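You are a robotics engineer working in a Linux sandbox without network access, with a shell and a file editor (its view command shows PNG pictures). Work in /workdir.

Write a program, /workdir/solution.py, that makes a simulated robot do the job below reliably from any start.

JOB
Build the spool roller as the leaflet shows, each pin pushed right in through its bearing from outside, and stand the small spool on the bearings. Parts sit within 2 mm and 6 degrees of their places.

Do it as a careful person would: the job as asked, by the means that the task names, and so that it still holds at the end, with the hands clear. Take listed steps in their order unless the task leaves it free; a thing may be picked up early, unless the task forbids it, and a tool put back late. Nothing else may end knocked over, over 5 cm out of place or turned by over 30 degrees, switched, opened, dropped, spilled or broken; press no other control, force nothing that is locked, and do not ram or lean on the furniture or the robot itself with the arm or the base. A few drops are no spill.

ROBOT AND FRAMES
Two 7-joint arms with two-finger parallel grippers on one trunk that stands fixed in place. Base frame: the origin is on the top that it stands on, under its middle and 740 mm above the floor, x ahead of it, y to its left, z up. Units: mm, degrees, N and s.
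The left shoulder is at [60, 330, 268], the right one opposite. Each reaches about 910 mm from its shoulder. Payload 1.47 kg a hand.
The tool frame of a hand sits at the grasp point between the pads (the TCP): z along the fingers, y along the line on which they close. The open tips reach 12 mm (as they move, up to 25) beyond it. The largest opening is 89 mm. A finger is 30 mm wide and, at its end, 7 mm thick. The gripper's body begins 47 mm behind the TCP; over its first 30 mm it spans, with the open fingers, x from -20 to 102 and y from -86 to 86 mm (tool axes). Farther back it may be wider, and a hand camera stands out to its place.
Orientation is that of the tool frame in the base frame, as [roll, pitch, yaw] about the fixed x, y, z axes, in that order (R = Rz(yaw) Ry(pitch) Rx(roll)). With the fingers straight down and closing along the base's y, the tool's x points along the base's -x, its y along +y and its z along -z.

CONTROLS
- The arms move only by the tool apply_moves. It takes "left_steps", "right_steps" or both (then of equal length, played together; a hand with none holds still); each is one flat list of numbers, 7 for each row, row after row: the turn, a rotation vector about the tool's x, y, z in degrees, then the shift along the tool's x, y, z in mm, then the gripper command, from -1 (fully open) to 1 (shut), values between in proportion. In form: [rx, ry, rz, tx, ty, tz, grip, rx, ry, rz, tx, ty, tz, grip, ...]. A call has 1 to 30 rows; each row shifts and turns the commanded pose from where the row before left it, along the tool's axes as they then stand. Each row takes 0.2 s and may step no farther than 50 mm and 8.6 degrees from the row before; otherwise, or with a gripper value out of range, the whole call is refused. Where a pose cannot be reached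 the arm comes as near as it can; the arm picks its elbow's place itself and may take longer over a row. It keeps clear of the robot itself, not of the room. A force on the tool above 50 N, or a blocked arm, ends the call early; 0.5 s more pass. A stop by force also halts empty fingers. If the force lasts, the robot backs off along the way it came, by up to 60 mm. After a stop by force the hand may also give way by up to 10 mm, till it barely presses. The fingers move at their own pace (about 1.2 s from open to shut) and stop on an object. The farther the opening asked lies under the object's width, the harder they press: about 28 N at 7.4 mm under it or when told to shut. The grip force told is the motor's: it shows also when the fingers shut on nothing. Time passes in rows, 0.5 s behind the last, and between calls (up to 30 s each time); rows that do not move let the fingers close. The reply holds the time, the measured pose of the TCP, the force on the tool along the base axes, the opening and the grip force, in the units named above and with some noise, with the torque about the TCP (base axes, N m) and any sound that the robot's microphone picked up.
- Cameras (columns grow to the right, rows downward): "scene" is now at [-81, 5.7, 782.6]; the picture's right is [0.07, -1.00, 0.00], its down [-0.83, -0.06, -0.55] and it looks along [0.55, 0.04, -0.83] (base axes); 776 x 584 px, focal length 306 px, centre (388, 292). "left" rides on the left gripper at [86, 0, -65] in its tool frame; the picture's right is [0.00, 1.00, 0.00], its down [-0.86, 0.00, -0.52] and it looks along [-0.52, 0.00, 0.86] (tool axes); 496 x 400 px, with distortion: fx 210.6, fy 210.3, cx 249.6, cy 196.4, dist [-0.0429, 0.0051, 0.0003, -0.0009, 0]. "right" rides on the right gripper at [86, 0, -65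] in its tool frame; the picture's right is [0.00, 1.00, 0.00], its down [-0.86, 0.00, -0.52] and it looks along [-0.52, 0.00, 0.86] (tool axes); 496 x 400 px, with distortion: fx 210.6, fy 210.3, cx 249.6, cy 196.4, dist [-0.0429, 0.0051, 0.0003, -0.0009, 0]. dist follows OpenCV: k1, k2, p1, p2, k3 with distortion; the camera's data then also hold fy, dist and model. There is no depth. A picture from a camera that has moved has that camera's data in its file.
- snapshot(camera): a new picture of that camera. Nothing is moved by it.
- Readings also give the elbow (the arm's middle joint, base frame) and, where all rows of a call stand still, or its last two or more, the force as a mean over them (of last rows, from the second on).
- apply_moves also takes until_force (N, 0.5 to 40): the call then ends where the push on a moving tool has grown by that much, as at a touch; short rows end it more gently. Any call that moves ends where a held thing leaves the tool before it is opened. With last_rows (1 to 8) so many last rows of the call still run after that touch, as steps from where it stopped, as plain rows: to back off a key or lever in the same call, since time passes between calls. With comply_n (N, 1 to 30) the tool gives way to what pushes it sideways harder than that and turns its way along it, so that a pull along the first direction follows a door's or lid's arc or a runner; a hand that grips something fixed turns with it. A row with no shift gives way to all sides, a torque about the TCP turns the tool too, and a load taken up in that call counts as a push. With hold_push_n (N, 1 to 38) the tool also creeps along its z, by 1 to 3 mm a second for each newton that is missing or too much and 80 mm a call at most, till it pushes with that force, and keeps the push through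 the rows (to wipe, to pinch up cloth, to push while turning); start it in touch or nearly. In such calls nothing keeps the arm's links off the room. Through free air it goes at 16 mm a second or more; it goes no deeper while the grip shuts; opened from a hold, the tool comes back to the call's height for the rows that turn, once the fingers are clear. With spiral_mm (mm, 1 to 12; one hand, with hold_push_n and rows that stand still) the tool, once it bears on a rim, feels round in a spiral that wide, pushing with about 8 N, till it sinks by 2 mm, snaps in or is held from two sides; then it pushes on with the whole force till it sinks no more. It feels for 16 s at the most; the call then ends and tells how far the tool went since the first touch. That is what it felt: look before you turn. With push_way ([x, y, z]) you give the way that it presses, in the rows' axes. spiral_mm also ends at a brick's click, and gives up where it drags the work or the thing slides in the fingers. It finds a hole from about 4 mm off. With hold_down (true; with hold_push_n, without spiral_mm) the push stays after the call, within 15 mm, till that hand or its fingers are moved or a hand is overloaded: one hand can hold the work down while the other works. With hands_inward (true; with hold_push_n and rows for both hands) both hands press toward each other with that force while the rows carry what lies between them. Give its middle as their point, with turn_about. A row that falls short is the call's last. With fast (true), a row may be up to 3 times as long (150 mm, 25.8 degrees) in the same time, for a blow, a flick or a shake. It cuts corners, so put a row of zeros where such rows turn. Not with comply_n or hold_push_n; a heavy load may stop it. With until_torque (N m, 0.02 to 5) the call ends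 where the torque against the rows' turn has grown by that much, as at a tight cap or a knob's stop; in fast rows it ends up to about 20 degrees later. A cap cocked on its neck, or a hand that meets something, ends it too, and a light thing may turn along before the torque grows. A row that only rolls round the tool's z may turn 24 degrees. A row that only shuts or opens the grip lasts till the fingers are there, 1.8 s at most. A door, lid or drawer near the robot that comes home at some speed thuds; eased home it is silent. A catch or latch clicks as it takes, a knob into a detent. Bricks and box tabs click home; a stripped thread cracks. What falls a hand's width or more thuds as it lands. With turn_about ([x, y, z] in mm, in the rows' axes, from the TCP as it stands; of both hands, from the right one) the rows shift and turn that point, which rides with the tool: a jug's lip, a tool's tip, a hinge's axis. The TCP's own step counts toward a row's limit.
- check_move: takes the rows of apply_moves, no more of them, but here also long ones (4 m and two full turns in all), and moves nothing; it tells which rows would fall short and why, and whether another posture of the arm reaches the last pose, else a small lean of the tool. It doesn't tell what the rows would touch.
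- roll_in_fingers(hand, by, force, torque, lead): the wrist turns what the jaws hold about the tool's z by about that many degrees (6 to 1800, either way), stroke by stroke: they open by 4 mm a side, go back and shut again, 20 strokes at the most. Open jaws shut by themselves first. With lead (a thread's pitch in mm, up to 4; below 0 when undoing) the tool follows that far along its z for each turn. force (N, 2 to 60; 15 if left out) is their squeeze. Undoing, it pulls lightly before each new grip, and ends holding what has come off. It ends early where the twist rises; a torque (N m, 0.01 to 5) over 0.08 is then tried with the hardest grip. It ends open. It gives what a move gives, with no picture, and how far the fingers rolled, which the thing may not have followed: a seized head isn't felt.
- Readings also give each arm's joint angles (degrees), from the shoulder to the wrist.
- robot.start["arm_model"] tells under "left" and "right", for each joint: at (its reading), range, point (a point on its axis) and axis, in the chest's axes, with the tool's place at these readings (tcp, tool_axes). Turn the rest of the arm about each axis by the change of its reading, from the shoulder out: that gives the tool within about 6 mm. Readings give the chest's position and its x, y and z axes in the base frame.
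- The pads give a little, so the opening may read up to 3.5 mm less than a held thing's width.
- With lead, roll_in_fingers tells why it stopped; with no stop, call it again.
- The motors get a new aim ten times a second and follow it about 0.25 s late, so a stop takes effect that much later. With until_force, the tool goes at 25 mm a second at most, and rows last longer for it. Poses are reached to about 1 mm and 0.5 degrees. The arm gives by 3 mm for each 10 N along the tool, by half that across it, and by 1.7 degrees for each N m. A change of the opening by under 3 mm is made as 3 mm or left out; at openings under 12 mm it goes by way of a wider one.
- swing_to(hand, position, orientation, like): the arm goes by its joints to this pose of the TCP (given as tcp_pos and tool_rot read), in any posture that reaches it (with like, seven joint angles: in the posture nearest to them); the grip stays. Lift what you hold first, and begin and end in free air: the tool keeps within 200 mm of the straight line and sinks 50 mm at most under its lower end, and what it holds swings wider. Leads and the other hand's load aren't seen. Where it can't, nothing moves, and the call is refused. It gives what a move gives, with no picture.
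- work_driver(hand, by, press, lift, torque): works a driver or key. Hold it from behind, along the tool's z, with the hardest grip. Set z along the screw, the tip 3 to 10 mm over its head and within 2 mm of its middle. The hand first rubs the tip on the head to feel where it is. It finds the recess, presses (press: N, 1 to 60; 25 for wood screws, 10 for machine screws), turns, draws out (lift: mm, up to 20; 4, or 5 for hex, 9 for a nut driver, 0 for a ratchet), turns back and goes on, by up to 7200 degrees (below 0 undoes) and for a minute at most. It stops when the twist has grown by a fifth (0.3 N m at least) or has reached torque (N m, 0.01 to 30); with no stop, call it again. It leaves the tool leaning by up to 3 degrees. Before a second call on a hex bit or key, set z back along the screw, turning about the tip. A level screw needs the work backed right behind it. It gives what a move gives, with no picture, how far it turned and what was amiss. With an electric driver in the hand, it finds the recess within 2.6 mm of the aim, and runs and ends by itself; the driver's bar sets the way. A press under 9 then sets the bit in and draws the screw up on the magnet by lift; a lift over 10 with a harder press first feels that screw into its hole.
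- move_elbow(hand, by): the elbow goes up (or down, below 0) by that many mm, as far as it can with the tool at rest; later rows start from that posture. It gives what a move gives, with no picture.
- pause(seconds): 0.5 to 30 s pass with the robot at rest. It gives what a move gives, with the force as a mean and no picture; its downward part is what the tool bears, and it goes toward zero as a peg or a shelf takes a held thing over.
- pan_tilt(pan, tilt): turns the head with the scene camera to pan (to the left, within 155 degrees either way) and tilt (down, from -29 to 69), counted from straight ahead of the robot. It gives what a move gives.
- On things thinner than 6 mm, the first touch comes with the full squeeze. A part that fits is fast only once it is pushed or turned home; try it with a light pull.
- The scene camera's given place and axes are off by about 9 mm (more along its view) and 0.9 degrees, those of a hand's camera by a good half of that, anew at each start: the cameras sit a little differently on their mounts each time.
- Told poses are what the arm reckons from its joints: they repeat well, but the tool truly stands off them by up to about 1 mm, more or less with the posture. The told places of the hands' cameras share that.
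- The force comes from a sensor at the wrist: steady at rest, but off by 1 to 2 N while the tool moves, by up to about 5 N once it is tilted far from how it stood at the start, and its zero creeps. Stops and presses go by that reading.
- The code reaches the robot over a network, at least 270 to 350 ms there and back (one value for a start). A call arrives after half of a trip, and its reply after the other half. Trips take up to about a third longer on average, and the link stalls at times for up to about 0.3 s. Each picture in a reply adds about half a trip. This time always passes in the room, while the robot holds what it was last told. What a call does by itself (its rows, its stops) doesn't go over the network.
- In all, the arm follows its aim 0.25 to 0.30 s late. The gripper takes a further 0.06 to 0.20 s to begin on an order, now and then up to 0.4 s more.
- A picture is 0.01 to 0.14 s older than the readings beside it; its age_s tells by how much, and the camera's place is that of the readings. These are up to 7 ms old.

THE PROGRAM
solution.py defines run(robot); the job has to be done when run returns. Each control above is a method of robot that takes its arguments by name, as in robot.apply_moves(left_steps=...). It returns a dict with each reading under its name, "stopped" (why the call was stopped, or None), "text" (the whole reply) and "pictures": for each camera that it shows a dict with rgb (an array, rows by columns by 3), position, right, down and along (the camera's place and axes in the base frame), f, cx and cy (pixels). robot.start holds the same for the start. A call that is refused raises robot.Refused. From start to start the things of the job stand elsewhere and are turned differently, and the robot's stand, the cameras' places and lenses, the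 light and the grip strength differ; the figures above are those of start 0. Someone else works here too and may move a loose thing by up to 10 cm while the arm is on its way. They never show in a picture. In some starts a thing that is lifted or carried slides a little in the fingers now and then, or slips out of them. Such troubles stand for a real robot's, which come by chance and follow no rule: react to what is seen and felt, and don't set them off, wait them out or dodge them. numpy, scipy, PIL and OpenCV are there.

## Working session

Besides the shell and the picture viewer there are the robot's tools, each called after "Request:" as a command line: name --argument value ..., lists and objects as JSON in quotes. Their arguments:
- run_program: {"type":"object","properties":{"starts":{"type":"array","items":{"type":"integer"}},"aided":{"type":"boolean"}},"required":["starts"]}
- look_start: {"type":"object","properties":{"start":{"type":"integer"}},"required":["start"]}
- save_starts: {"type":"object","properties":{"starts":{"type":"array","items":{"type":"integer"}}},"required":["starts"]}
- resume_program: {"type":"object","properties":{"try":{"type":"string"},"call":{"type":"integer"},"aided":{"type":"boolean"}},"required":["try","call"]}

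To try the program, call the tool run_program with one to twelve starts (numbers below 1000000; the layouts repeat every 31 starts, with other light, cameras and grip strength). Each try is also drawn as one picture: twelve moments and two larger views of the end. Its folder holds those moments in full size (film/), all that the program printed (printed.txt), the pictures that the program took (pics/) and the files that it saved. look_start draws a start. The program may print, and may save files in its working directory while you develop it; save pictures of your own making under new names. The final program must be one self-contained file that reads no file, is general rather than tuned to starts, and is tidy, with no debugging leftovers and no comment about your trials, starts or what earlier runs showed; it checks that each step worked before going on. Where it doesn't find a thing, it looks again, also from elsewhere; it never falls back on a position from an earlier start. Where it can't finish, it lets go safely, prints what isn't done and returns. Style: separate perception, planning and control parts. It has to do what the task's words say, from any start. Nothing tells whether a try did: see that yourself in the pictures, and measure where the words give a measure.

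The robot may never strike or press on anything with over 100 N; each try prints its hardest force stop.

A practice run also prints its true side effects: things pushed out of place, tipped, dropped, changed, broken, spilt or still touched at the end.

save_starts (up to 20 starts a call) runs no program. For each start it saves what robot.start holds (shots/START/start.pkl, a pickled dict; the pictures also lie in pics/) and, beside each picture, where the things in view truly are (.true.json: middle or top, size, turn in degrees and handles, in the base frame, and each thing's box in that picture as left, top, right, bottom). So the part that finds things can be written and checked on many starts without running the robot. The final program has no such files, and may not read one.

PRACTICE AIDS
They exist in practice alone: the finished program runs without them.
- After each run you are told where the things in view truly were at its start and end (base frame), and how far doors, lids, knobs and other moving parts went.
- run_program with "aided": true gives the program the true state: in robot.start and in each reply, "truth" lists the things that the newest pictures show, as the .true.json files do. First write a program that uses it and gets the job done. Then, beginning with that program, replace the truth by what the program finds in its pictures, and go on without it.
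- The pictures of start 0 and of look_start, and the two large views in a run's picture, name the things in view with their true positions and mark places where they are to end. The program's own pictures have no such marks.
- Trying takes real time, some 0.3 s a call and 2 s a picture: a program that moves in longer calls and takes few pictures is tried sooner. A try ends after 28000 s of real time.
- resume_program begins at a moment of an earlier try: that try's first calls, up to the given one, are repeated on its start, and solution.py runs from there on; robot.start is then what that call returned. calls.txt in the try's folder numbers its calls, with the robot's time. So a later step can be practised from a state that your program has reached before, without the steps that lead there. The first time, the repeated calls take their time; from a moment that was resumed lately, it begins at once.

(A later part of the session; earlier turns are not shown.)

```bash
cd /workdir && cat src/e_plan.py src/f_control.py
```

```text
# ======================================================================================
# Planning: postures and routes
# ======================================================================================

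ELBOWS = np.array([0, 45, -45, 90, -90, 150, -150])
AMPLE_ROOM = 30.0


class Block:
    """An obstacle: a box, or a drum about its y axis."""

    def __init__(self, pose, half, drum=False):
        self.inverse, self.half, self.drum = inv(pose), np.array(half, float), drum

    def distance(self, points):
        x, y, z = np.moveaxis(abs(moved(self.inverse, points)), -1, 0)
        local = np.stack([np.hypot(x, z), y, 0 * z] if self.drum else [x, y, z], -1)
        return norm(np.maximum(local - self.half, 0), axis=-1)


class Balls:
    """An obstacle made of balls: the other arm."""

    def __init__(self, centres, radii):
        self.centres, self.radii = centres, radii

    def distance(self, points):
        return (norm(points[..., None, :] - self.centres, axis=-1) - self.radii).min(-1)


def column(x, y, radius, height):
    return Block(shift(x, y) @ turn('x', 90), (radius, height, 0), drum=True)


def is_spool(load):
    return load is not None and load[0] is SPOOL


def hand_balls(opening, load=None):
    """Balls (x, y, z, radius) that wrap a hand and its load, in its tool frame."""
    fingers = [(0, side * (opening / 2 + out), z, radius) for side in (-1, 1)
               for out, z, radius in ((3, 8, 17), (10, -20, 21))]
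    links = [(0, side * (opening / 4 + 40), -55, 25) for side in (-1, 1)]
    body = [(0, -18, -85, 38), (0, 18, -85, 38), (0, 0, -120, 45), (0, 0, -160, 45), (0, 0, -205, 48),
            (0, 0, -247, 52)]
    camera = [(80, 0, -70, 32), (50, 0, -105, 32)]
    held = [] if load is None else [(*load[1][:3, 3], SPOOL_RADIUS + 3 if is_spool(load) else SHAFT_LENGTH)]
    return np.array(fingers + links + body + camera + held, float)


class Chain:
    """An arm's kinematics; all methods work on many postures at once."""

    def __init__(self, start, side):
        model = start['arm_model'][side]
        chest = frame(start['chest position'], np.array(start['chest axes']).T)
        self.outward = 1 if side == 'left' else -1
        self.zero, self.limits = np.array(model['at']), np.array(model['range'])
        self.points, self.axes = moved(chest, model['point']), unit(np.array(model['axis']) @ chest[:3, :3].T)
        self.tool = chest @ frame(model['tcp'], Rotation.from_matrix(np.array(model['tool_axes']).T).as_matrix())
        self.pedestal = column(*self.points[0, :2], 63, self.points[0, 2] + 30)

    def forward(self, joints):
        """The tool's poses, and each joint's point and axis."""
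        angles, link, points, axes = np.radians(joints - self.zero), np.eye(4)[None], [], []
        for point, axis, angle in zip(self.points, self.axes, angles.T[:, :, None, None]):
            cross, step = np.cross(np.eye(3), axis), np.tile(np.eye(4), (len(joints), 1, 1))
            step[:, :3, :3] += np.sin(angle) * cross + (1 - np.cos(angle)) * (cross @ cross)
            step[:, :3, 3] = point - step[:, :3, :3] @ point
            link = link @ step
            points.append(link[:, :3, :3] @ point + link[:, :3, 3])
            axes.append(link[:, :3, :3] @ axis)
        return link @ self.tool, np.stack(points, 1), np.stack(axes, 1)

    def solve(self, goals, joints, elbows=None):
        """Postures for the goals near the given ones, nan for none; elbows sets how far out the elbow stands."""
        joints, lever = np.array(joints, float), 200.0
        outward = unit(np.cross((0, 0, self.outward), goals[:, :3, 3] - self.points[0]))
        for _ in range(18):
            tool, points, axes = self.forward(joints)
            spin = np.cross(tool[:, :3, :3], goals[:, :3, :3], axis=1).sum(2) / 2
            error = np.c_[goals[:, :3, 3] - tool[:, :3, 3], lever * spin]
            slopes = np.dstack([np.cross(axes, tool[:, None, :3, 3] - points), lever * axes])
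            if elbows is not None:
                sideways = (np.cross(axes, points[:, 3:4] - points) * outward[:, None]).sum(2) * (np.arange(7) < 3)
                error = np.c_[error, elbows - ((points[:, 3] - points[:, 0]) * outward).sum(1)]
                slopes = np.dstack([slopes, sideways])
            step = np.linalg.solve(slopes @ slopes.swapaxes(1, 2) + 50 * np.eye(7), slopes @ error[..., None])[..., 0]
            joints += np.degrees(step * np.minimum(1, 0.35 / (abs(step).max(1, keepdims=True) + 1e-9)))
        return np.where(norm(error[:, :6], axis=1, keepdims=True) < 1, joints, np.nan)

    def postures(self, goals, elbows):
        """Elbow-up postures for the goals."""
        way = goals[:, :3, 3] - self.points[0]
        azimuth = np.degrees(np.arctan2(way[:, 1], way[:, 0]))
        roll = np.degrees(np.arctan2(goals[:, 1, 0], goals[:, 0, 0])) - azimuth
        seeds, swivels = np.tile([0.0, 0, 0, 120, 0, 60, 0], (len(goals), 1)), 50 * np.tanh(elbows / 60)
        seeds[:, 0], seeds[:, 1] = -self.outward * azimuth - swivels, 10 + abs(elbows) / 5
        seeds[:, 2], seeds[:, 6] = swivels, self.outward * roll
        return wrap(self.solve(goals, seeds, elbows) - self.limits.mean(1)) + self.limits.mean(1)

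    def balls(self, joints, hand):
        """Centres and radii of the balls that wrap the arm; those of the hand come first."""
        tool, points, axes = self.forward(joints)
        shoulder, elbow, wrist = points[:, 0], points[:, 3], points[:, 5]
        upward, inward = unit(points[:, 2] - shoulder), -self.outward * axes[:, 1]
        upper = ((0, 77, 62), (50, 80, 61), (100, 70, 60), (150, 35, 58), (200, 0, 55))
        limb = [(shoulder + along * upward + aside * inward, radius) for along, aside, radius in upper]
        limb += [(elbow + share * (wrist - elbow), 70 - 15 * share) for share in np.linspace(0, 1, 5)]
        centres = hand[:, :3] @ tool[:, :3, :3].swapaxes(1, 2) + tool[:, None, :3, 3]
        return (np.concatenate([centres, np.stack([centre for centre, _ in limb], 1)], 1),
                np.r_[hand[:, 3], [radius for _, radius in limb]])

    def room(self, joints, hand, blocks, leaving=False):
        """How far postures keep from obstacles, the arm's own pedestal and the joints' limits.

        When leaving the first posture, a part of the limb that comes no nearer than it is there has room enough."""
        centres, radii = self.balls(joints, hand)
        gaps = np.array([block.distance(centres) - radii for block in blocks])
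        if leaving:
            limb = gaps[..., len(hand):]
            limb[limb > limb[:, :1] - 2] = AMPLE_ROOM
        own = (self.pedestal.distance(centres) - radii)[:, :len(hand)].min(1)
        limits = 2.5 * np.minimum(joints - self.limits[:, 0], self.limits[:, 1] - joints).min(1)
        return np.nan_to_num(np.min([gaps.min((0, 2)), own, limits], 0), nan=-1000)

    def rate(self, paths, hand, blocks):
        """For each path of tool poses and each place of the elbow: the merit, and the postures along it."""
        goals, elbows = np.repeat(paths, len(ELBOWS), 0).swapaxes(0, 1), np.tile(ELBOWS, len(paths))
        postures = [self.postures(goals[0], elbows)]
        for goal in goals[1:]:
            postures.append(self.solve(goal, postures[-1]))
        room = np.min([self.room(joints, hand, blocks) for joints in postures], 0)
        merits = np.minimum(room, AMPLE_ROOM) - abs(elbows) / 30 - np.nan_to_num(postures[0][:, 2] / 45) ** 2
        return merits.reshape(len(paths), -1), np.stack(postures, 1).reshape(len(paths), len(ELBOWS), -1, 7)

    def routes(self, start, end, hand, blocks):
        """Ways from one posture to another: straight up, over by the joints, straight down.

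        Gives (lift at the start, lift at the end, joints above the end), the best first."""
        lifts = np.array([0, 40, 90, 150, 220, 300])
        above = [self.solve(np.array([shift(z=lift) @ self.forward(joints[None])[0][0] for lift in lifts]),
                            np.tile(joints, (len(lifts), 1))) for joints in (start, end)]
        ways = []
        for up, down in itertools.product(range(len(lifts)), repeat=2):
            room = self.room(np.linspace(above[0][up], above[1][down], 24), hand, blocks, leaving=True).min()
            ways.append((min(room, AMPLE_ROOM) - (lifts[up] + lifts[down]) / 60, room, up, down))
        return [(lifts[up], lifts[down], above[1][down]) for _, room, up, down in sorted(ways, reverse=True)
                if room > 0]


# ======================================================================================
# Planning: where the hands and the base go
# ======================================================================================

# The tool's pose in the frame of the thing that it grips.
BASE_GRIP = shift(z=42) @ FINGERS_DOWN
BEARING_GRIP = shift(z=26.5) @ FINGERS_DOWN
PIN_GRIP = upright(-17, 0, 180, 19.4) @ FINGERS_DOWN
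SPOOL_GRIP = shift(z=47) @ FINGERS_DOWN
# The edge of the shut finger tips that does the pressing, in the tool frame.
PRESS_EDGE = shift(-FINGER_HALF_WIDTH, 0, 24.7)
PRESS_LEAN, BACKING_LEAN = 15, 22
# At its work pose the base has its y side +1 toward the left arm and -1 toward the right one.
OWN_SIDE = {'left': 1, 'right': -1}
BASE_SWEEP = 84.0
MAST = column(-10, 0, 40, 800)


def both_ways(tool):
    return [tool, tool @ turn('z', 180)]


def view_pose(target, yaw, height):
    """A tool pose from which the hand's camera has a place on the table well in view."""
    return upright(*target[:2], yaw, height) @ shift(-30) @ FINGERS_DOWN


def press_pose(base, fork, distance, lean):
    """Shut fingers on a fork's axle line, that far outside its face, with the hand leaning outward."""
    edge = base @ pin_seat(fork) @ shift(-distance)
    return edge @ turn('z', 180) @ turn('y', lean) @ FINGERS_DOWN @ inv(PRESS_EDGE)


class Planner:
    """Chooses postures and places that keep clear of what is on the bench."""

    def __init__(self, start, bench):
        self.chains, self.bench = {side: Chain(start, side) for side in OWN_SIDE}, bench

    def obstacles(self, spool=True):
        """The tall things; the spool is left out for the hand that takes it."""
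        bench, blocks = self.bench, [MAST]
        if bench.leaflet is not None:
            blocks.append(Block(bench.leaflet @ shift(0, -20.4, 132) @ turn('x', 60.8), (210, 151, 3)))
        if bench.spool is not None and spool:
            blocks.append(Block(bench.spool, (SPOOL_RADIUS, SPOOL_WIDTH / 2, 0), drum=True))
        return blocks

    def rate(self, side, paths, opening, load=None, among=None):
        """Merits and postures for each path and each place of the elbow."""
        blocks = self.obstacles(not is_spool(load)) if among is None else among
        return self.chains[side].rate(paths, hand_balls(opening, load), blocks)

    def best_side(self, paths, opening, sides=('right', 'left')):
        """The arm that suits any of these paths best, the first one preferred, and its merit."""
        merits = [self.rate(side, paths, opening)[0].max() for side in sides]
        best = int(np.argmax(merits - 12 * np.arange(len(sides))))
        return sides[best], merits[best]

    def body(self, side, postures, opening, load):
        """An arm in all these postures, as an obstacle."""
        centres, radii = self.chains[side].balls(postures, hand_balls(opening, load))
        return Balls(centres.reshape(-1, 3), np.tile(radii, len(postures)))

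    def room(self, side, joints, opening, load, block):
        return self.chains[side].room(joints[None], hand_balls(opening, load), [block])[0]

    def routes(self, side, start, end, opening, load, other_arm):
        """Ways over the low things and round the tall ones and the other arm."""
        blocks = self.obstacles(not is_spool(load)) + [Block(np.eye(4), (2000, 2000, TAB_TOP)), other_arm]
        return self.chains[side].routes(start, end, hand_balls(opening, load), blocks)

    def pick_pin(self, pins, needed):
        """The arm and the pin that go best together; arms whose side needs a pin come first."""
        paths = [[shift(z=height) @ pin @ PIN_GRIP for height in (65, 0)] for pin in pins]
        merits = {side: self.rate(side, paths, 30)[0].max(1) for side in OWN_SIDE}
        choices = [(min(merits[side][k], 15) + 10 * (side in needed) + 2 * (side == 'right')
                    - np.clip(merits[other][k], 0, 15) / 10, side, k)
                   for side, other in itertools.permutations(OWN_SIDE) for k in range(len(pins))]
        _, side, best = max(choices)
        return side, pins[best]

    def free_floor(self, places):
        """How far places on the table lie from the trays, the leaflet's foot and the table's edge."""
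        bench = self.bench
        flats = ((bench.leaflet, (210, 97, 200)), (bench.tray, (130, 100, 200)), (bench.spool_tray, (100, 80, 200)))
        gaps = [Block(pose, half).distance(places) for pose, half in flats if pose is not None]
        return np.min(gaps + [bench.inside_table(places)], 0)

    def rate_work_poses(self, bases):
        """How much room both hands have to set and press the pins, and the base to be turned round."""
        merits = [self.free_floor(np.array(bases)[:, :3, 3]) - BASE_SWEEP + 10]
        for side, y in OWN_SIDE.items():
            for x in (-1, 1):
                paths = [[base @ pin_seat((x, y)) @ shift(-32) @ PIN_GRIP, press_pose(base, (x, y), 28, PRESS_LEAN)]
                         for base in bases]
                merits.append(self.rate(side, paths, 15)[0].max(1))
        return np.min(merits, 0)

    def work_pose(self, base):
        """The nearest good place to build the roller, with the pins' axes running from arm to arm."""
        steps = [(x, y) for x, y in itertools.product(range(-60, 61, 30), range(-75, 76, 25)) if np.hypot(x, y) < 80]
        poses = [upright(base[0, 3] + x, base[1, 3] + y, yaw) for x, y in steps for yaw in range(-45, 46, 15)]
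        merits = self.rate_work_poses(poses)
        costs = np.array([apart(pose, base) / 12 + abs(heading(pose)) / 10 for pose in poses])
        best = int(np.argmax(merits - costs))
        return poses[best], merits[best]

    def park_poses(self, side, shunned=()):
        """Places high up where a hand leaves the base and the scene camera's view free, and what to keep from."""
        places = [(x, OWN_SIDE[side] * y, z) for z in (340, 420) for y in (380, 300, 460) for x in (440, 540)]
        poses, blocks = [upright(x, y, 0, z) @ FINGERS_DOWN for x, y, z in places], [*self.obstacles(), *shunned]
        if self.bench.base is not None:
            blocks.append(column(*self.bench.base[:2, 3], 150, 480))
        merits = self.rate(side, [[pose] for pose in poses], FULL_OPENING, among=blocks)[0].max(1)
        return [pose for pose, merit in zip(poses, merits) if merit > merits.max() - 8], blocks


# ======================================================================================
# Control
# ======================================================================================

MOST_GIVE = 1.3    # mm for each N; a hand farther off its aim than this explains has been given a new aim


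class Setback(Exception):
    """A step went wrong in a way that another try may mend."""


class Refusal(Setback):
    """The robot turned a call down; nothing moved."""


class Stuck(Exception):
    """The job can't be finished."""


class Link:
    """The robot's controls, and its latest readings."""

    def __init__(self, robot):
        self.robot, self.reply = robot, robot.start

    def call(self, control, **arguments):
        """Works a control; gives why it was stopped, or None."""
        try:
            self.reply = getattr(self.robot, control)(**arguments)
        except self.robot.Refused as refusal:
            raise Refusal(f'{control} was refused: {refusal}') from None
        return self.reply['stopped']

    def snapshot(self, camera):
        self.call('pause', seconds=0.5)
        return self.robot.snapshot(camera=camera)['pictures'][camera]


class Arm:
    """One arm with its gripper and camera; it moves to poses given in the base frame."""

    def __init__(self, link, side):
        self.link, self.side = link, side
        self.aim, self.grip = self.pose, self.grip_for(self.opening)
        self.mount = None
        self.load = None      # the held thing's shape, and its pose in the tool frame
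        self.taken_at = None  # the tool's pose where it last took a thing

    def reading(self, name):
        return np.array(self.link.reply[f'{self.side}_{name}'], float)

    @property
    def pose(self):
        turned = Rotation.from_euler('xyz', self.reading('tool_rot'), degrees=True)
        return frame(self.reading('tcp_pos'), turned.as_matrix())

    @property
    def joints(self):
        return self.reading('joint angles')

    @property
    def opening(self):
        return float(self.reading('opening'))

    @staticmethod
    def grip_for(opening):
        return float(np.interp(opening, (0, 14.8, 21.9, 44.9, 66.8, 88.7), (1, 0.66, 0.5, 0, -0.5, -1)))

    def rows(self, goal, count):
        """The flat list of rows that leads straight from the aim to a pose."""
        way, swing = goal[:3, 3] - self.aim[:3, 3], rotation_vector(inv(self.aim) @ goal)
        stations = [shift(*way * share) @ self.aim @ twist(np.r_[0, 0, 0, swing * share])
                    for share in np.linspace(0, 1, count + 1)]
        return [float(value) for a, b in zip(stations, stations[1:])
                for value in (*swing / count, *(inv(a) @ b)[:3, 3], self.grip)]

    def move(self, goal, step=30.0, until_force=None):
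        """Goes straight to a pose, a step each row; tells whether it got there without a touch."""
        start, way = self.aim, goal[:3, 3] - self.aim[:3, 3]
        count = int(np.clip(np.ceil(max(norm(way) / step, norm(rotation_vector(inv(start) @ goal)) / 7)), 1, 30))
        options = {} if until_force is None else {'until_force': until_force}
        stopped = self.link.call('apply_moves', **{f'{self.side}_steps': self.rows(goal, count)}, **options)
        self.aim = goal
        if stopped and until_force and 'on the row' in stopped:
            self.aim = shift(*way * ((self.pose - goal)[:3, 3] @ way) / max(way @ way, 1e-9)) @ goal
        elif stopped or apart(self.pose, goal) > 5 + (until_force or 0):
            self.aim = self.pose
            raise Setback(f'the {self.side} hand did not get there: {stopped or "out of reach"}')
        return not stopped

    def steer(self, goal, **options):
        """A move that makes up for how far the tool now stands off its aim."""
        return self.move(goal @ inv(self.pose) @ self.aim, **options)

    def lift(self, height, **options):
        return self.move(shift(z=height) @ self.aim, **options)

    def swing(self, goal, joints):
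        """Goes by the joints to a pose, in the posture nearest to the given one."""
        angles = Rotation.from_matrix(goal[:3, :3]).as_euler('xyz', degrees=True)
        stopped = self.link.call('swing_to', hand=self.side, position=goal[:3, 3].tolist(),
                                 orientation=angles.tolist(), like=joints.tolist())
        self.aim = goal
        if stopped or apart(self.pose, goal) > 5:
            self.aim = self.pose
            raise Setback(f'the {self.side} arm did not swing through: {stopped or "out of reach"}')

    def set_opening(self, opening):
        if abs(self.grip_for(opening) - self.grip) > 1e-3:
            self.grip = self.grip_for(opening)
            self.link.call('apply_moves', **{f'{self.side}_steps': self.rows(self.aim, 1)})

    def look(self):
        """A picture from the hand's camera; the first that shows the fingers well also fixes its mount."""
        data = self.link.snapshot(self.side)
        if self.mount is None and self.load is None:
            self.mount = camera_mount(Picture(data, self.pose, self.opening, CAMERA_MOUNT))
        return Picture(data, self.pose, self.opening, CAMERA_MOUNT if self.mount is None else self.mount, self.load)


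def move_together(goals, count):
    """Moves both arms at once and lets them settle so that the forces read true; tells whether they got there."""
    steps = {}
    for arm, goal in goals.items():
        steps[f'{arm.side}_steps'] = arm.rows(goal, count) + 2 * ([0.0] * 6 + [arm.grip])
        arm.aim = goal
    stopped = arm.link.call('apply_moves', **steps)
    for arm in goals:
        if stopped or apart(arm.pose, arm.aim) > 4 + MOST_GIVE * norm(arm.reading('ft_force')):
            arm.aim = arm.pose
    return not stopped


class Pilot:
    """Takes the arms through free air, in the postures and by the routes that the planner finds."""

    def __init__(self, link, planner):
        self.planner = planner
        self.arms = {side: Arm(link, side) for side in OWN_SIDE}
        self.parked = set()

    def other(self, arm):
        return self.arms['left' if arm.side == 'right' else 'right']

    def travel(self, arm, goal, joints):
        """Goes to a pose in a given posture; tells whether there was a way."""
        other = self.other(arm)
        routes = self.planner.routes(arm.side, arm.joints, joints, arm.opening, arm.load,
                                     self.planner.body(other.side, other.joints[None], other.opening, other.load))
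        LOG('route', arm.side, goal, joints, np.array(routes[0][:2]) if routes else None)
        for up, down, above in routes[:1]:
            self.parked.discard(arm)
            if up:
                arm.lift(up)
            try:
                arm.swing(shift(z=down) @ goal, above)
            except Refusal:
                return False
            if down:
                arm.move(goal)
        return bool(routes)

    def go(self, arm, paths, opening, among=None):
        """Goes to the start of the path that suits the arm best, the earlier ones preferred; gives its index."""
        merits, postures = self.planner.rate(arm.side, paths, opening, arm.load, among)
        costs = abs(postures[:, :, 0] - arm.joints)[..., :3].max(2) / 60 + np.arange(len(paths))[:, None]
        for index in np.argsort(np.nan_to_num(costs) - merits, axis=None)[:5]:
            path, elbow = np.unravel_index(index, merits.shape)
            if merits[path, elbow] > -3:
                self.make_way(self.other(arm), self.planner.body(arm.side, postures[path, elbow], opening, arm.load))
                if self.travel(arm, paths[path][0], postures[path, elbow, 0]):
                    return int(path)
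        raise Setback(f'the {arm.side} arm finds no way to where it is needed')

    def make_way(self, arm, body):
        """Parks a parked arm anew where the other one would come too near it."""
        if arm in self.parked and self.planner.room(arm.side, arm.joints, arm.opening, arm.load, body) < 20:
            self.parked.discard(arm)
            self.park(arm, [body])

    def park(self, arm, shunned=()):
        if arm not in self.parked:
            poses, blocks = self.planner.park_poses(arm.side, shunned)
            self.go(arm, [[pose] for pose in poses], FULL_OPENING, blocks)
            self.parked.add(arm)

    def alone(self, arm):
        """Gets the other arm out of this one's way."""
        self.park(self.other(arm))
        return arm
```

```bash
cd /workdir && cat src/g_job.py
```

```text
# ======================================================================================
# The job
# ======================================================================================

PIN_HOME = 1.2          # a pin that stands out less than this is right in
FORCE_LIMIT = 50.0      # the force at which the robot stops itself
MOST_SETBACKS = 6


class Job:
    """Looks at the roller, does the first step that is still open, and looks again."""

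    def __init__(self, robot):
        self.link, self.bench = Link(robot), Bench()
        self.planner = Planner(robot.start, self.bench)
        self.pilot = Pilot(self.link, self.planner)
        self.arms = self.pilot.arms
        self.surveyed = self.corrected = self.built = self.done = False

    def run(self):
        self.bench.survey(Picture(self.link.reply['pictures']['scene']), ['leaflet'])
        setbacks = 0
        while not self.done:
            try:
                self.next_step()
            except Setback as setback:
                print(f'Setback: {setback}.')
                setbacks += 1
                if setbacks > MOST_SETBACKS:
                    raise Stuck('too much went wrong') from None
                self.recover()
        for arm in self.arms.values():
            self.pilot.park(arm)

    def next_step(self):
        bench = self.bench
        if not self.surveyed:
            self.survey(list(bench.KINDS))
        if self.built:
            return self.stand_spool()
        self.inspect()
        empty = [fork for fork in FORKS if fork not in bench.bearings]
        proud = [fork for fork, standout in bench.pins.items() if standout > PIN_HOME]
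        if not empty and not proud and len(bench.pins) == len(FORKS):
            self.built = True
        elif self.set_base():
            pass
        elif empty:
            self.fit_bearing(empty[0])
        elif proud:
            self.press_again(proud[0])
        else:
            self.fit_next_pin()

    def recover(self):
        """Brings low hands up out of the work."""
        for arm in self.arms.values():
            if arm.load is not None and arm.opening < 3:
                arm.load = None
            if arm.pose[2, 3] < 90:
                arm.lift(90 - arm.pose[2, 3], step=10)

    # Looking --------------------------------------------------------------------------

    def survey(self, names):
        """Finds the named things with the scene camera, the arms out of its view."""
        for arm in self.arms.values():
            self.pilot.park(arm)
        for name in names:
            setattr(self.bench, name, None)
        for pan, tilt in (0, 55), (20, 50), (-20, 50), (0, 40):
            self.link.call('pan_tilt', pan=pan, tilt=tilt)
            self.bench.survey(Picture(self.link.snapshot('scene')), self.bench.missing())
            if not self.bench.missing():
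                self.surveyed = True
                return
        raise Stuck(f'the {" and the ".join(self.bench.missing())} could not be found')

    def inspect(self):
        """Looks down on the base, and reads off which parts are in."""
        bench = self.bench
        arm = self.pilot.alone(self.holder() or self.arms['right'])
        for _ in range(4):
            thought = bench.base
            self.pilot.go(arm, [[view_pose(thought[:2, 3], heading(thought) + way, 115)] for way in (0, 180)],
                          arm.opening)
            picture = arm.look()
            surprise = bench.see_base(picture)
            if surprise is None:
                self.survey(['base'])
                continue
            if not self.corrected and apart(bench.base, thought) < 35:
                bench.correct((bench.base - thought)[:2, 3])
            self.corrected = True
            if surprise < 20:
                return bench.see_forks(picture)
        raise Setback('the base is not seen well')

    def check_base(self, arm, allowance):
        """Measures the base from where the hand is; gives the picture."""
        picture = arm.look()
        surprise = self.bench.see_base(picture)
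        if surprise is None or surprise > allowance:
            raise Setback('the base is not where it was')
        return picture

    def view_tray(self):
        """A picture of the whole tray from the pins' side."""
        arm, bench = self.pilot.alone(self.arms['right']), self.bench
        for _ in range(3):
            thought = bench.tray
            self.pilot.go(arm, [[thought @ upright(0, -10, -90, 200) @ FINGERS_DOWN]], arm.opening)
            picture = arm.look()
            tray = TRAY_KIND.locate(picture, thought, [(LEAFLET, bench.leaflet)])
            if tray is None:
                self.survey(['tray'])
                continue
            bench.tray = upright(*tray[:2, 3], heading(tray))
            if apart(tray, thought) < 30:
                return picture
        raise Setback('the tray is not seen well')

    # Gripping -------------------------------------------------------------------------

    def holder(self):
        return next((arm for arm in self.arms.values() if arm.load is not None), None)

    @staticmethod
    def grasp(arm, tool, width, name):
        """Comes down on a thing with open fingers and shuts them on it."""
        wide = arm.opening
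        if not arm.steer(tool, step=5, until_force=4):
            if apart(arm.pose, tool) > 3:
                raise Setback(f'the fingers met something on their way to the {name}')
            arm.lift(1.5)
        arm.set_opening(0)
        if not width - 3 < arm.opening < width + 1.5:
            found = arm.opening
            arm.set_opening(wide)
            raise Setback(f'the fingers shut to {found:.0f} mm on the {name}')
        arm.taken_at = arm.pose

    def put_down(self, arm):
        """Puts the held thing back where it was taken."""
        above = shift(z=60) @ arm.taken_at
        self.pilot.go(self.pilot.alone(arm), [[above, arm.taken_at]], arm.opening)
        arm.move(shift(z=20) @ arm.taken_at, step=8, until_force=3)
        arm.steer(shift(z=0.5) @ arm.taken_at, step=2.5, until_force=3)
        arm.set_opening(arm.opening + 12)
        arm.load = None
        arm.move(above, step=15)

    # The base -------------------------------------------------------------------------

    def set_base(self):
        """Moves the base to where both hands can work on it, unless it is there; tells whether it did."""
        base = self.bench.base
        merit = self.planner.rate_work_poses([base])[0] if abs(heading(base)) < 50 else -np.inf
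        if merit > AMPLE_ROOM / 2:
            return False
        goal, best = self.planner.work_pose(base)
        LOG('work pose', merit, best, goal)
        if merit > best - 8:
            return False
        self.move_base(goal, [wrap(heading(goal) - heading(base), 180)])
        return True

    def move_base(self, goal, twists):
        """Takes the base by its tabs, carries it to the goal's place and turns it there by one of the angles."""
        bench, ways = self.bench, list(itertools.product(twists, both_ways(BASE_GRIP)))

        def path(angle, grip):
            there = upright(*goal[:2, 3], heading(bench.base), bench.base[2, 3] + 2)
            return ([shift(z=55) @ bench.base @ grip, bench.base @ grip]
                    + [there @ turn('z', angle * share) @ grip for share in np.linspace(0, 1, 5)])

        paths = [path(*way) for way in ways]
        arm = self.pilot.alone(self.arms[self.planner.best_side(paths, 82)[0]])
        if arm.load is not None:
            self.put_down(arm)
        angle, grip = ways[self.pilot.go(arm, paths, 82)]
        arm.set_opening(82)
        self.check_base(arm, 10)
        above, tool, *stations = path(angle, grip)
        arm.move(above)
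        self.grasp(arm, tool, 62, 'base')
        try:
            arm.lift(2)
            for station in stations[::2]:
                if not arm.move(station, step=10, until_force=8):
                    raise Setback('the base met something')
            arm.lift(-2)
        finally:
            bench.base = arm.pose @ inv(grip)
            arm.set_opening(82)
        arm.lift(55)

    # The bearings ---------------------------------------------------------------------

    def fetch_bearing(self):
        """Takes a bearing from the tray; gives the arm that holds it."""
        bearings = pocketed_bearings(self.view_tray(), self.bench.tray)
        if not bearings:
            raise Setback('no bearing is found')
        grips = both_ways(BEARING_GRIP)
        paths = [[shift(z=height) @ bearings[0] @ grip for height in (50, 0)] for grip in grips]
        arm = self.pilot.alone(self.arms[self.planner.best_side(paths, 22)[0]])
        grip = grips[self.pilot.go(arm, paths, 22)]
        if arm.mount is None:
            arm.look()
        arm.set_opening(22)
        arm.move(shift(z=22) @ bearings[0] @ grip, step=10, until_force=5)
        bearing = measure_pocketed_bearing(arm.look(), bearings[0])
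        if bearing is None:
            raise Setback('the bearing is not where it was')
        self.grasp(arm, bearing @ grip, BEARING_WIDTH, 'bearing')
        arm.load = BEARING, inv(BEARING_GRIP)
        arm.lift(55, step=12)
        return arm

    def fit_bearing(self, fork):
        """Lowers a bearing into a fork's slot, and lets it drop onto its seat."""
        arm, bench = self.holder() or self.fetch_bearing(), self.bench
        entry = CHEEK_TOP + BEARING_RADIUS - AXLE_Z

        def over(height, aside=0.0):
            return bench.base @ bearing_seat(fork) @ shift(0, aside, height) @ grip

        grips = both_ways(BEARING_GRIP)[::-fork[0]]
        paths = [[shift(z=height) @ bench.base @ bearing_seat(fork) @ grip for height in (50, 5)] for grip in grips]
        grip = grips[self.pilot.go(arm, paths, arm.opening)]
        self.check_base(arm, 10)
        for aside in 0, 0.5, -0.5, 1, -1:
            arm.steer(over(entry + 9), step=10, until_force=4)
            self.check_base(arm, 6)
            arm.steer(over(entry + 5, aside), step=2, until_force=4)
            arm.steer(over(entry + 1.5, aside), step=2, until_force=4)
            arm.steer(over(3, aside), step=2.5, until_force=3)
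            LOG('bearing in', aside, inv(over(0)) @ arm.pose)
            if arm.pose[2, 3] < over(entry - 6)[2, 3]:
                break
        else:
            raise Setback('the bearing does not go into its slot')
        arm.move(shift(z=arm.pose[2, 3] - arm.aim[2, 3] + 1) @ arm.aim)
        arm.set_opening(13)
        arm.load = None
        arm.lift(40)

    # The pins -------------------------------------------------------------------------

    def fit_next_pin(self):
        """Has a hand fit a pin on its own side of the base, or turns the base round where none can."""
        bench, arm = self.bench, self.holder()
        vacant = {side: [fork for fork in FORKS if fork[1] == OWN_SIDE[side] and fork not in bench.pins]
                  for side in ('right', 'left')}
        if arm is None:
            pins = loose_pins(self.view_tray(), bench)
            if not pins:
                raise Setback('no pin is found')
            side, pin = self.planner.pick_pin(pins, [side for side in vacant if vacant[side]])
            if vacant[side]:
                arm = self.pilot.alone(self.arms[side])
                self.fetch_pin(arm, pin)
        if arm is None or not vacant[arm.side]:
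            return self.move_base(bench.base, (180, -180))
        self.fit_pin(arm, vacant[arm.side][0])

    def fetch_pin(self, arm, pin):
        self.pilot.go(arm, [[shift(z=height) @ pin @ PIN_GRIP for height in (65, 0)]], 30)
        if arm.mount is None:
            arm.look()
        arm.set_opening(30)
        arm.move(shift(z=24) @ pin @ PIN_GRIP, step=10, until_force=5)
        pin = measure_pin(arm.look(), pin, self.bench)
        if pin is None:
            raise Setback('the pin is not where it was')
        self.grasp(arm, pin @ PIN_GRIP, HEAD_WIDTH, 'pin')
        arm.load = PIN, inv(arm.pose) @ pin
        arm.lift(70, step=12)

    def fit_pin(self, arm, fork):
        """Starts the held pin in its hole, takes the fingers behind its head and presses it home."""
        ready = self.bench.base @ pin_seat(fork) @ shift(-32) @ PIN_GRIP
        self.pilot.go(arm, [[shift(z=50) @ ready, ready]], 30)
        self.check_base(arm, 10)
        with self.backed(arm, fork) as standout:
            self.start_pin(arm, fork, standout)
            arm.set_opening(26)
            arm.load = None
            arm.move(arm.aim @ shift(19), step=8)
            arm.set_opening(0)
            self.press_pin(arm, fork, standout, 13, 25)

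    def press_again(self, fork):
        arm = self.pilot.alone(self.arms['left' if fork[1] == OWN_SIDE['left'] else 'right'])
        to_go = self.bench.pins[fork]
        ready = press_pose(self.bench.base, fork, HEAD_LENGTH + to_go + 6, PRESS_LEAN)
        self.pilot.go(arm, [[shift(z=50) @ ready, ready]], arm.opening)
        arm.set_opening(0)
        self.check_base(arm, 10)
        with self.backed(arm, fork) as standout:
            if not arm.move(ready, step=8, until_force=4):
                raise Setback('the fingers met something behind the pin')
            self.press_pin(arm, fork, standout, to_go, 44)

    @contextmanager
    def backed(self, arm, fork):
        """Has the other hand back the base in line with a fork's pin; both hands draw back afterwards.

        Yields a function that tells, from both hands' poses, how far a point stands out of the fork."""
        bench, helper, opposite = self.bench, self.pilot.other(arm), (fork[0], -fork[1])
        head = HEAD_LENGTH + max(bench.pins[opposite], 0) if opposite in bench.pins else 0
        ready, against = (press_pose(bench.base, opposite, head + gap, BACKING_LEAN) for gap in (6, -0.5))
        outward = bench.base[:3, 1] * fork[1]
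        self.pilot.go(helper, [[shift(z=50) @ ready, ready]], helper.opening)
        helper.set_opening(0)
        if not helper.move(ready, step=8, until_force=4):
            raise Setback('the backing fingers met something')
        helper.steer(against, step=2)
        try:
            yield lambda point: (point - helper.pose @ PRESS_EDGE)[:3, 3] @ outward - 2 * FORK_FACE_Y - head
        finally:
            back = {arm: 30 if arm.load is not None and arm.pose[2, 3] < 70 else 7, helper: -7}
            move_together({hand: shift(*outward * way) @ hand.pose for hand, way in back.items()}, 8)
            move_together({hand: shift(z=55) @ hand.aim for hand in back}, 4)

    def start_pin(self, arm, fork, standout):
        """Feeds the pin through the outer cheek until it meets the tight fit in the bearing."""
        def at(to_go, aside=0.0, up=0.0):
            return self.bench.base @ pin_seat(fork) @ shift(-to_go, aside, up + 0.2) @ inv(arm.load[1])

        if not arm.move(at(32), step=8, until_force=4):
            raise Setback('the pin met something beside the base')
        for aside, up in (0, 0), (0, 1.5), (0, -1.5), (1.5, 0), (-1.5, 0):
            picture = self.check_base(arm, 8)
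            held = measure_held_pin(picture, arm.load[1])
            arm.steer(at(28.5, aside, up), step=2)
            arm.steer(at(25.5, aside, up), step=2)
            arm.steer(at(4, aside, up), step=2.5, until_force=5)
            LOG('pin in', aside, up, standout(arm.pose @ arm.load[1]), inv(at(0)) @ arm.pose,
                self.bench.base[:3, :3].T @ arm.reading('ft_force'))
            if standout(arm.pose @ arm.load[1]) < 14:
                arm.move(shift(*(arm.pose - arm.aim)[:3, 3]) @ arm.aim @ shift(2))
                return
            arm.move(at(32), step=5)
        raise Setback('the pin does not go into its hole')

    def press_pin(self, arm, fork, standout, to_go, least_force):
        """Both hands close in along the pin, each kept on its line, until it is home or the robot stops them."""
        base, helper, before = self.bench.base, self.pilot.other(arm), np.inf
        arm.move(press_pose(base, fork, HEAD_LENGTH + to_go + 4, PRESS_LEAN), step=5, until_force=6)
        for _ in range(40):
            force = max(norm(hand.reading('ft_force')) for hand in (arm, helper))
            left_over = standout(arm.pose @ PRESS_EDGE) - HEAD_LENGTH
            LOG('press', force, left_over, *[(inv(base) @ hand.pose @ PRESS_EDGE)[:3, 3].round(1) for hand in (arm, helper)], *[(base[:3, :3].T @ hand.reading('ft_force')).round() for hand in (arm, helper)])
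            if left_over < -6:
                raise Setback('the fingers are not on the pin')
            if force > least_force and before - 0.4 < left_over < -1:
                return
            before, stride, goals = left_over, np.clip(0.2 * (FORCE_LIMIT - force) - 0.3, 0.8, 3), {}
            for hand, side in (arm, fork[1]), (helper, -fork[1]):
                x, _, z = (inv(base) @ hand.pose @ PRESS_EDGE)[:3, 3]
                rise = 0.7 * (AXLE_Z - z) + 0.15 * hand.reading('ft_force')[2]
                goals[hand] = shift(*base[:3, :3] @ (0.5 * (fork[0] * FORK_X - x), -side * stride, rise)) @ hand.aim
            if not move_together(goals, 1):
                return

    # The spool ------------------------------------------------------------------------

    def fetch_spool(self):
        """Takes the spool by its flanges; gives the arm that holds it."""
        bench, grips = self.bench, both_ways(SPOOL_GRIP)
        among = self.planner.obstacles(spool=False)
        arm = self.pilot.alone(self.arms['left'])
        for _ in range(4):
            thought = bench.spool
            paths = [[shift(z=height) @ thought @ grip for height in (100, 0)] for grip in grips]
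            grip = grips[self.pilot.go(arm, paths, FULL_OPENING, among=among)]
            arm.set_opening(FULL_OPENING)
            spool = SPOOL_KIND.locate(arm.look(), thought, [(LEAFLET, bench.leaflet)])
            if spool is None:
                self.survey(['spool'])
                continue
            bench.spool = spool
            if apart(spool, thought) < 8 and abs(wrap(heading(spool) - heading(thought))) < 8:
                break
        else:
            raise Setback('the spool is not seen well')
        arm.move(shift(z=60) @ spool @ grip)
        self.grasp(arm, spool @ grip, SPOOL_WIDTH, 'spool')
        arm.load = SPOOL, inv(arm.pose) @ spool
        arm.lift(80, step=10)
        return arm

    def stand_spool(self):
        """Lowers the spool between the tabs onto the bearings, and checks how it stands."""
        arm, bench = self.holder() or self.fetch_spool(), self.bench
        seat = shift(z=SPOOL_SEATED_Z)
        ways = [(aside, seat @ turn('z', angle)) for aside in (100, -100) for angle in (0, 180)]
        paths = [[bench.base @ shift(0, y, z) @ place @ SPOOL_GRIP for y, z in ((aside, 45), (0, 45), (0, 0))]
                 for aside, place in ways]
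        aside, place = ways[self.pilot.go(arm, paths, arm.opening)]
        picture = self.check_base(arm, 25)
        held, support = fit_pose(picture, SPOOL, picture.tool @ arm.load[1], (3, 0.5, 3, 1, 0, 1), (8, 5, 3, 2, 1.5),
                                 picture.screens()[:1], 1.5)
        LOG('held spool', support, inv(picture.tool @ arm.load[1]) @ held)
        grip = shift(*-(inv(picture.tool) @ held)[:3, 3] * (1, -1, -1)) @ FINGERS_DOWN
        arm.move(bench.base @ shift(z=45) @ place @ grip, step=15)
        arm.steer(bench.base @ shift(z=22) @ place @ grip, step=5, until_force=3)
        arm.steer(bench.base @ shift(z=-5) @ place @ grip, step=2.5, until_force=3)
        LOG('spool down', inv(bench.base @ place @ grip) @ arm.pose, arm.reading('ft_force'))
        if (inv(bench.base @ place @ grip) @ arm.pose)[2, 3] < -4:
            raise Setback('the spool does not come down onto the bearings')
        arm.set_opening(70)
        arm.load, bench.spool = None, bench.base @ place
        arm.lift(80, step=15)
        arm.move(bench.base @ shift(0, 0.7 * aside, 80) @ place @ grip)
        picture = arm.look()
        spool, support = fit_pose(picture, SPOOL, bench.spool, (3, 3, 3, 3, 0, 3), (8, 5, 3, 2, 1.5), spacing=1.5)
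        bench.spool = spool
        LOG('spool', bench.see_base(picture), support, inv(bench.base @ place) @ spool)
        self.done = True


def run(robot):
    try:
        Job(robot).run()
    except Stuck as stuck:
        print(f'Not done: {stuck}.')
```

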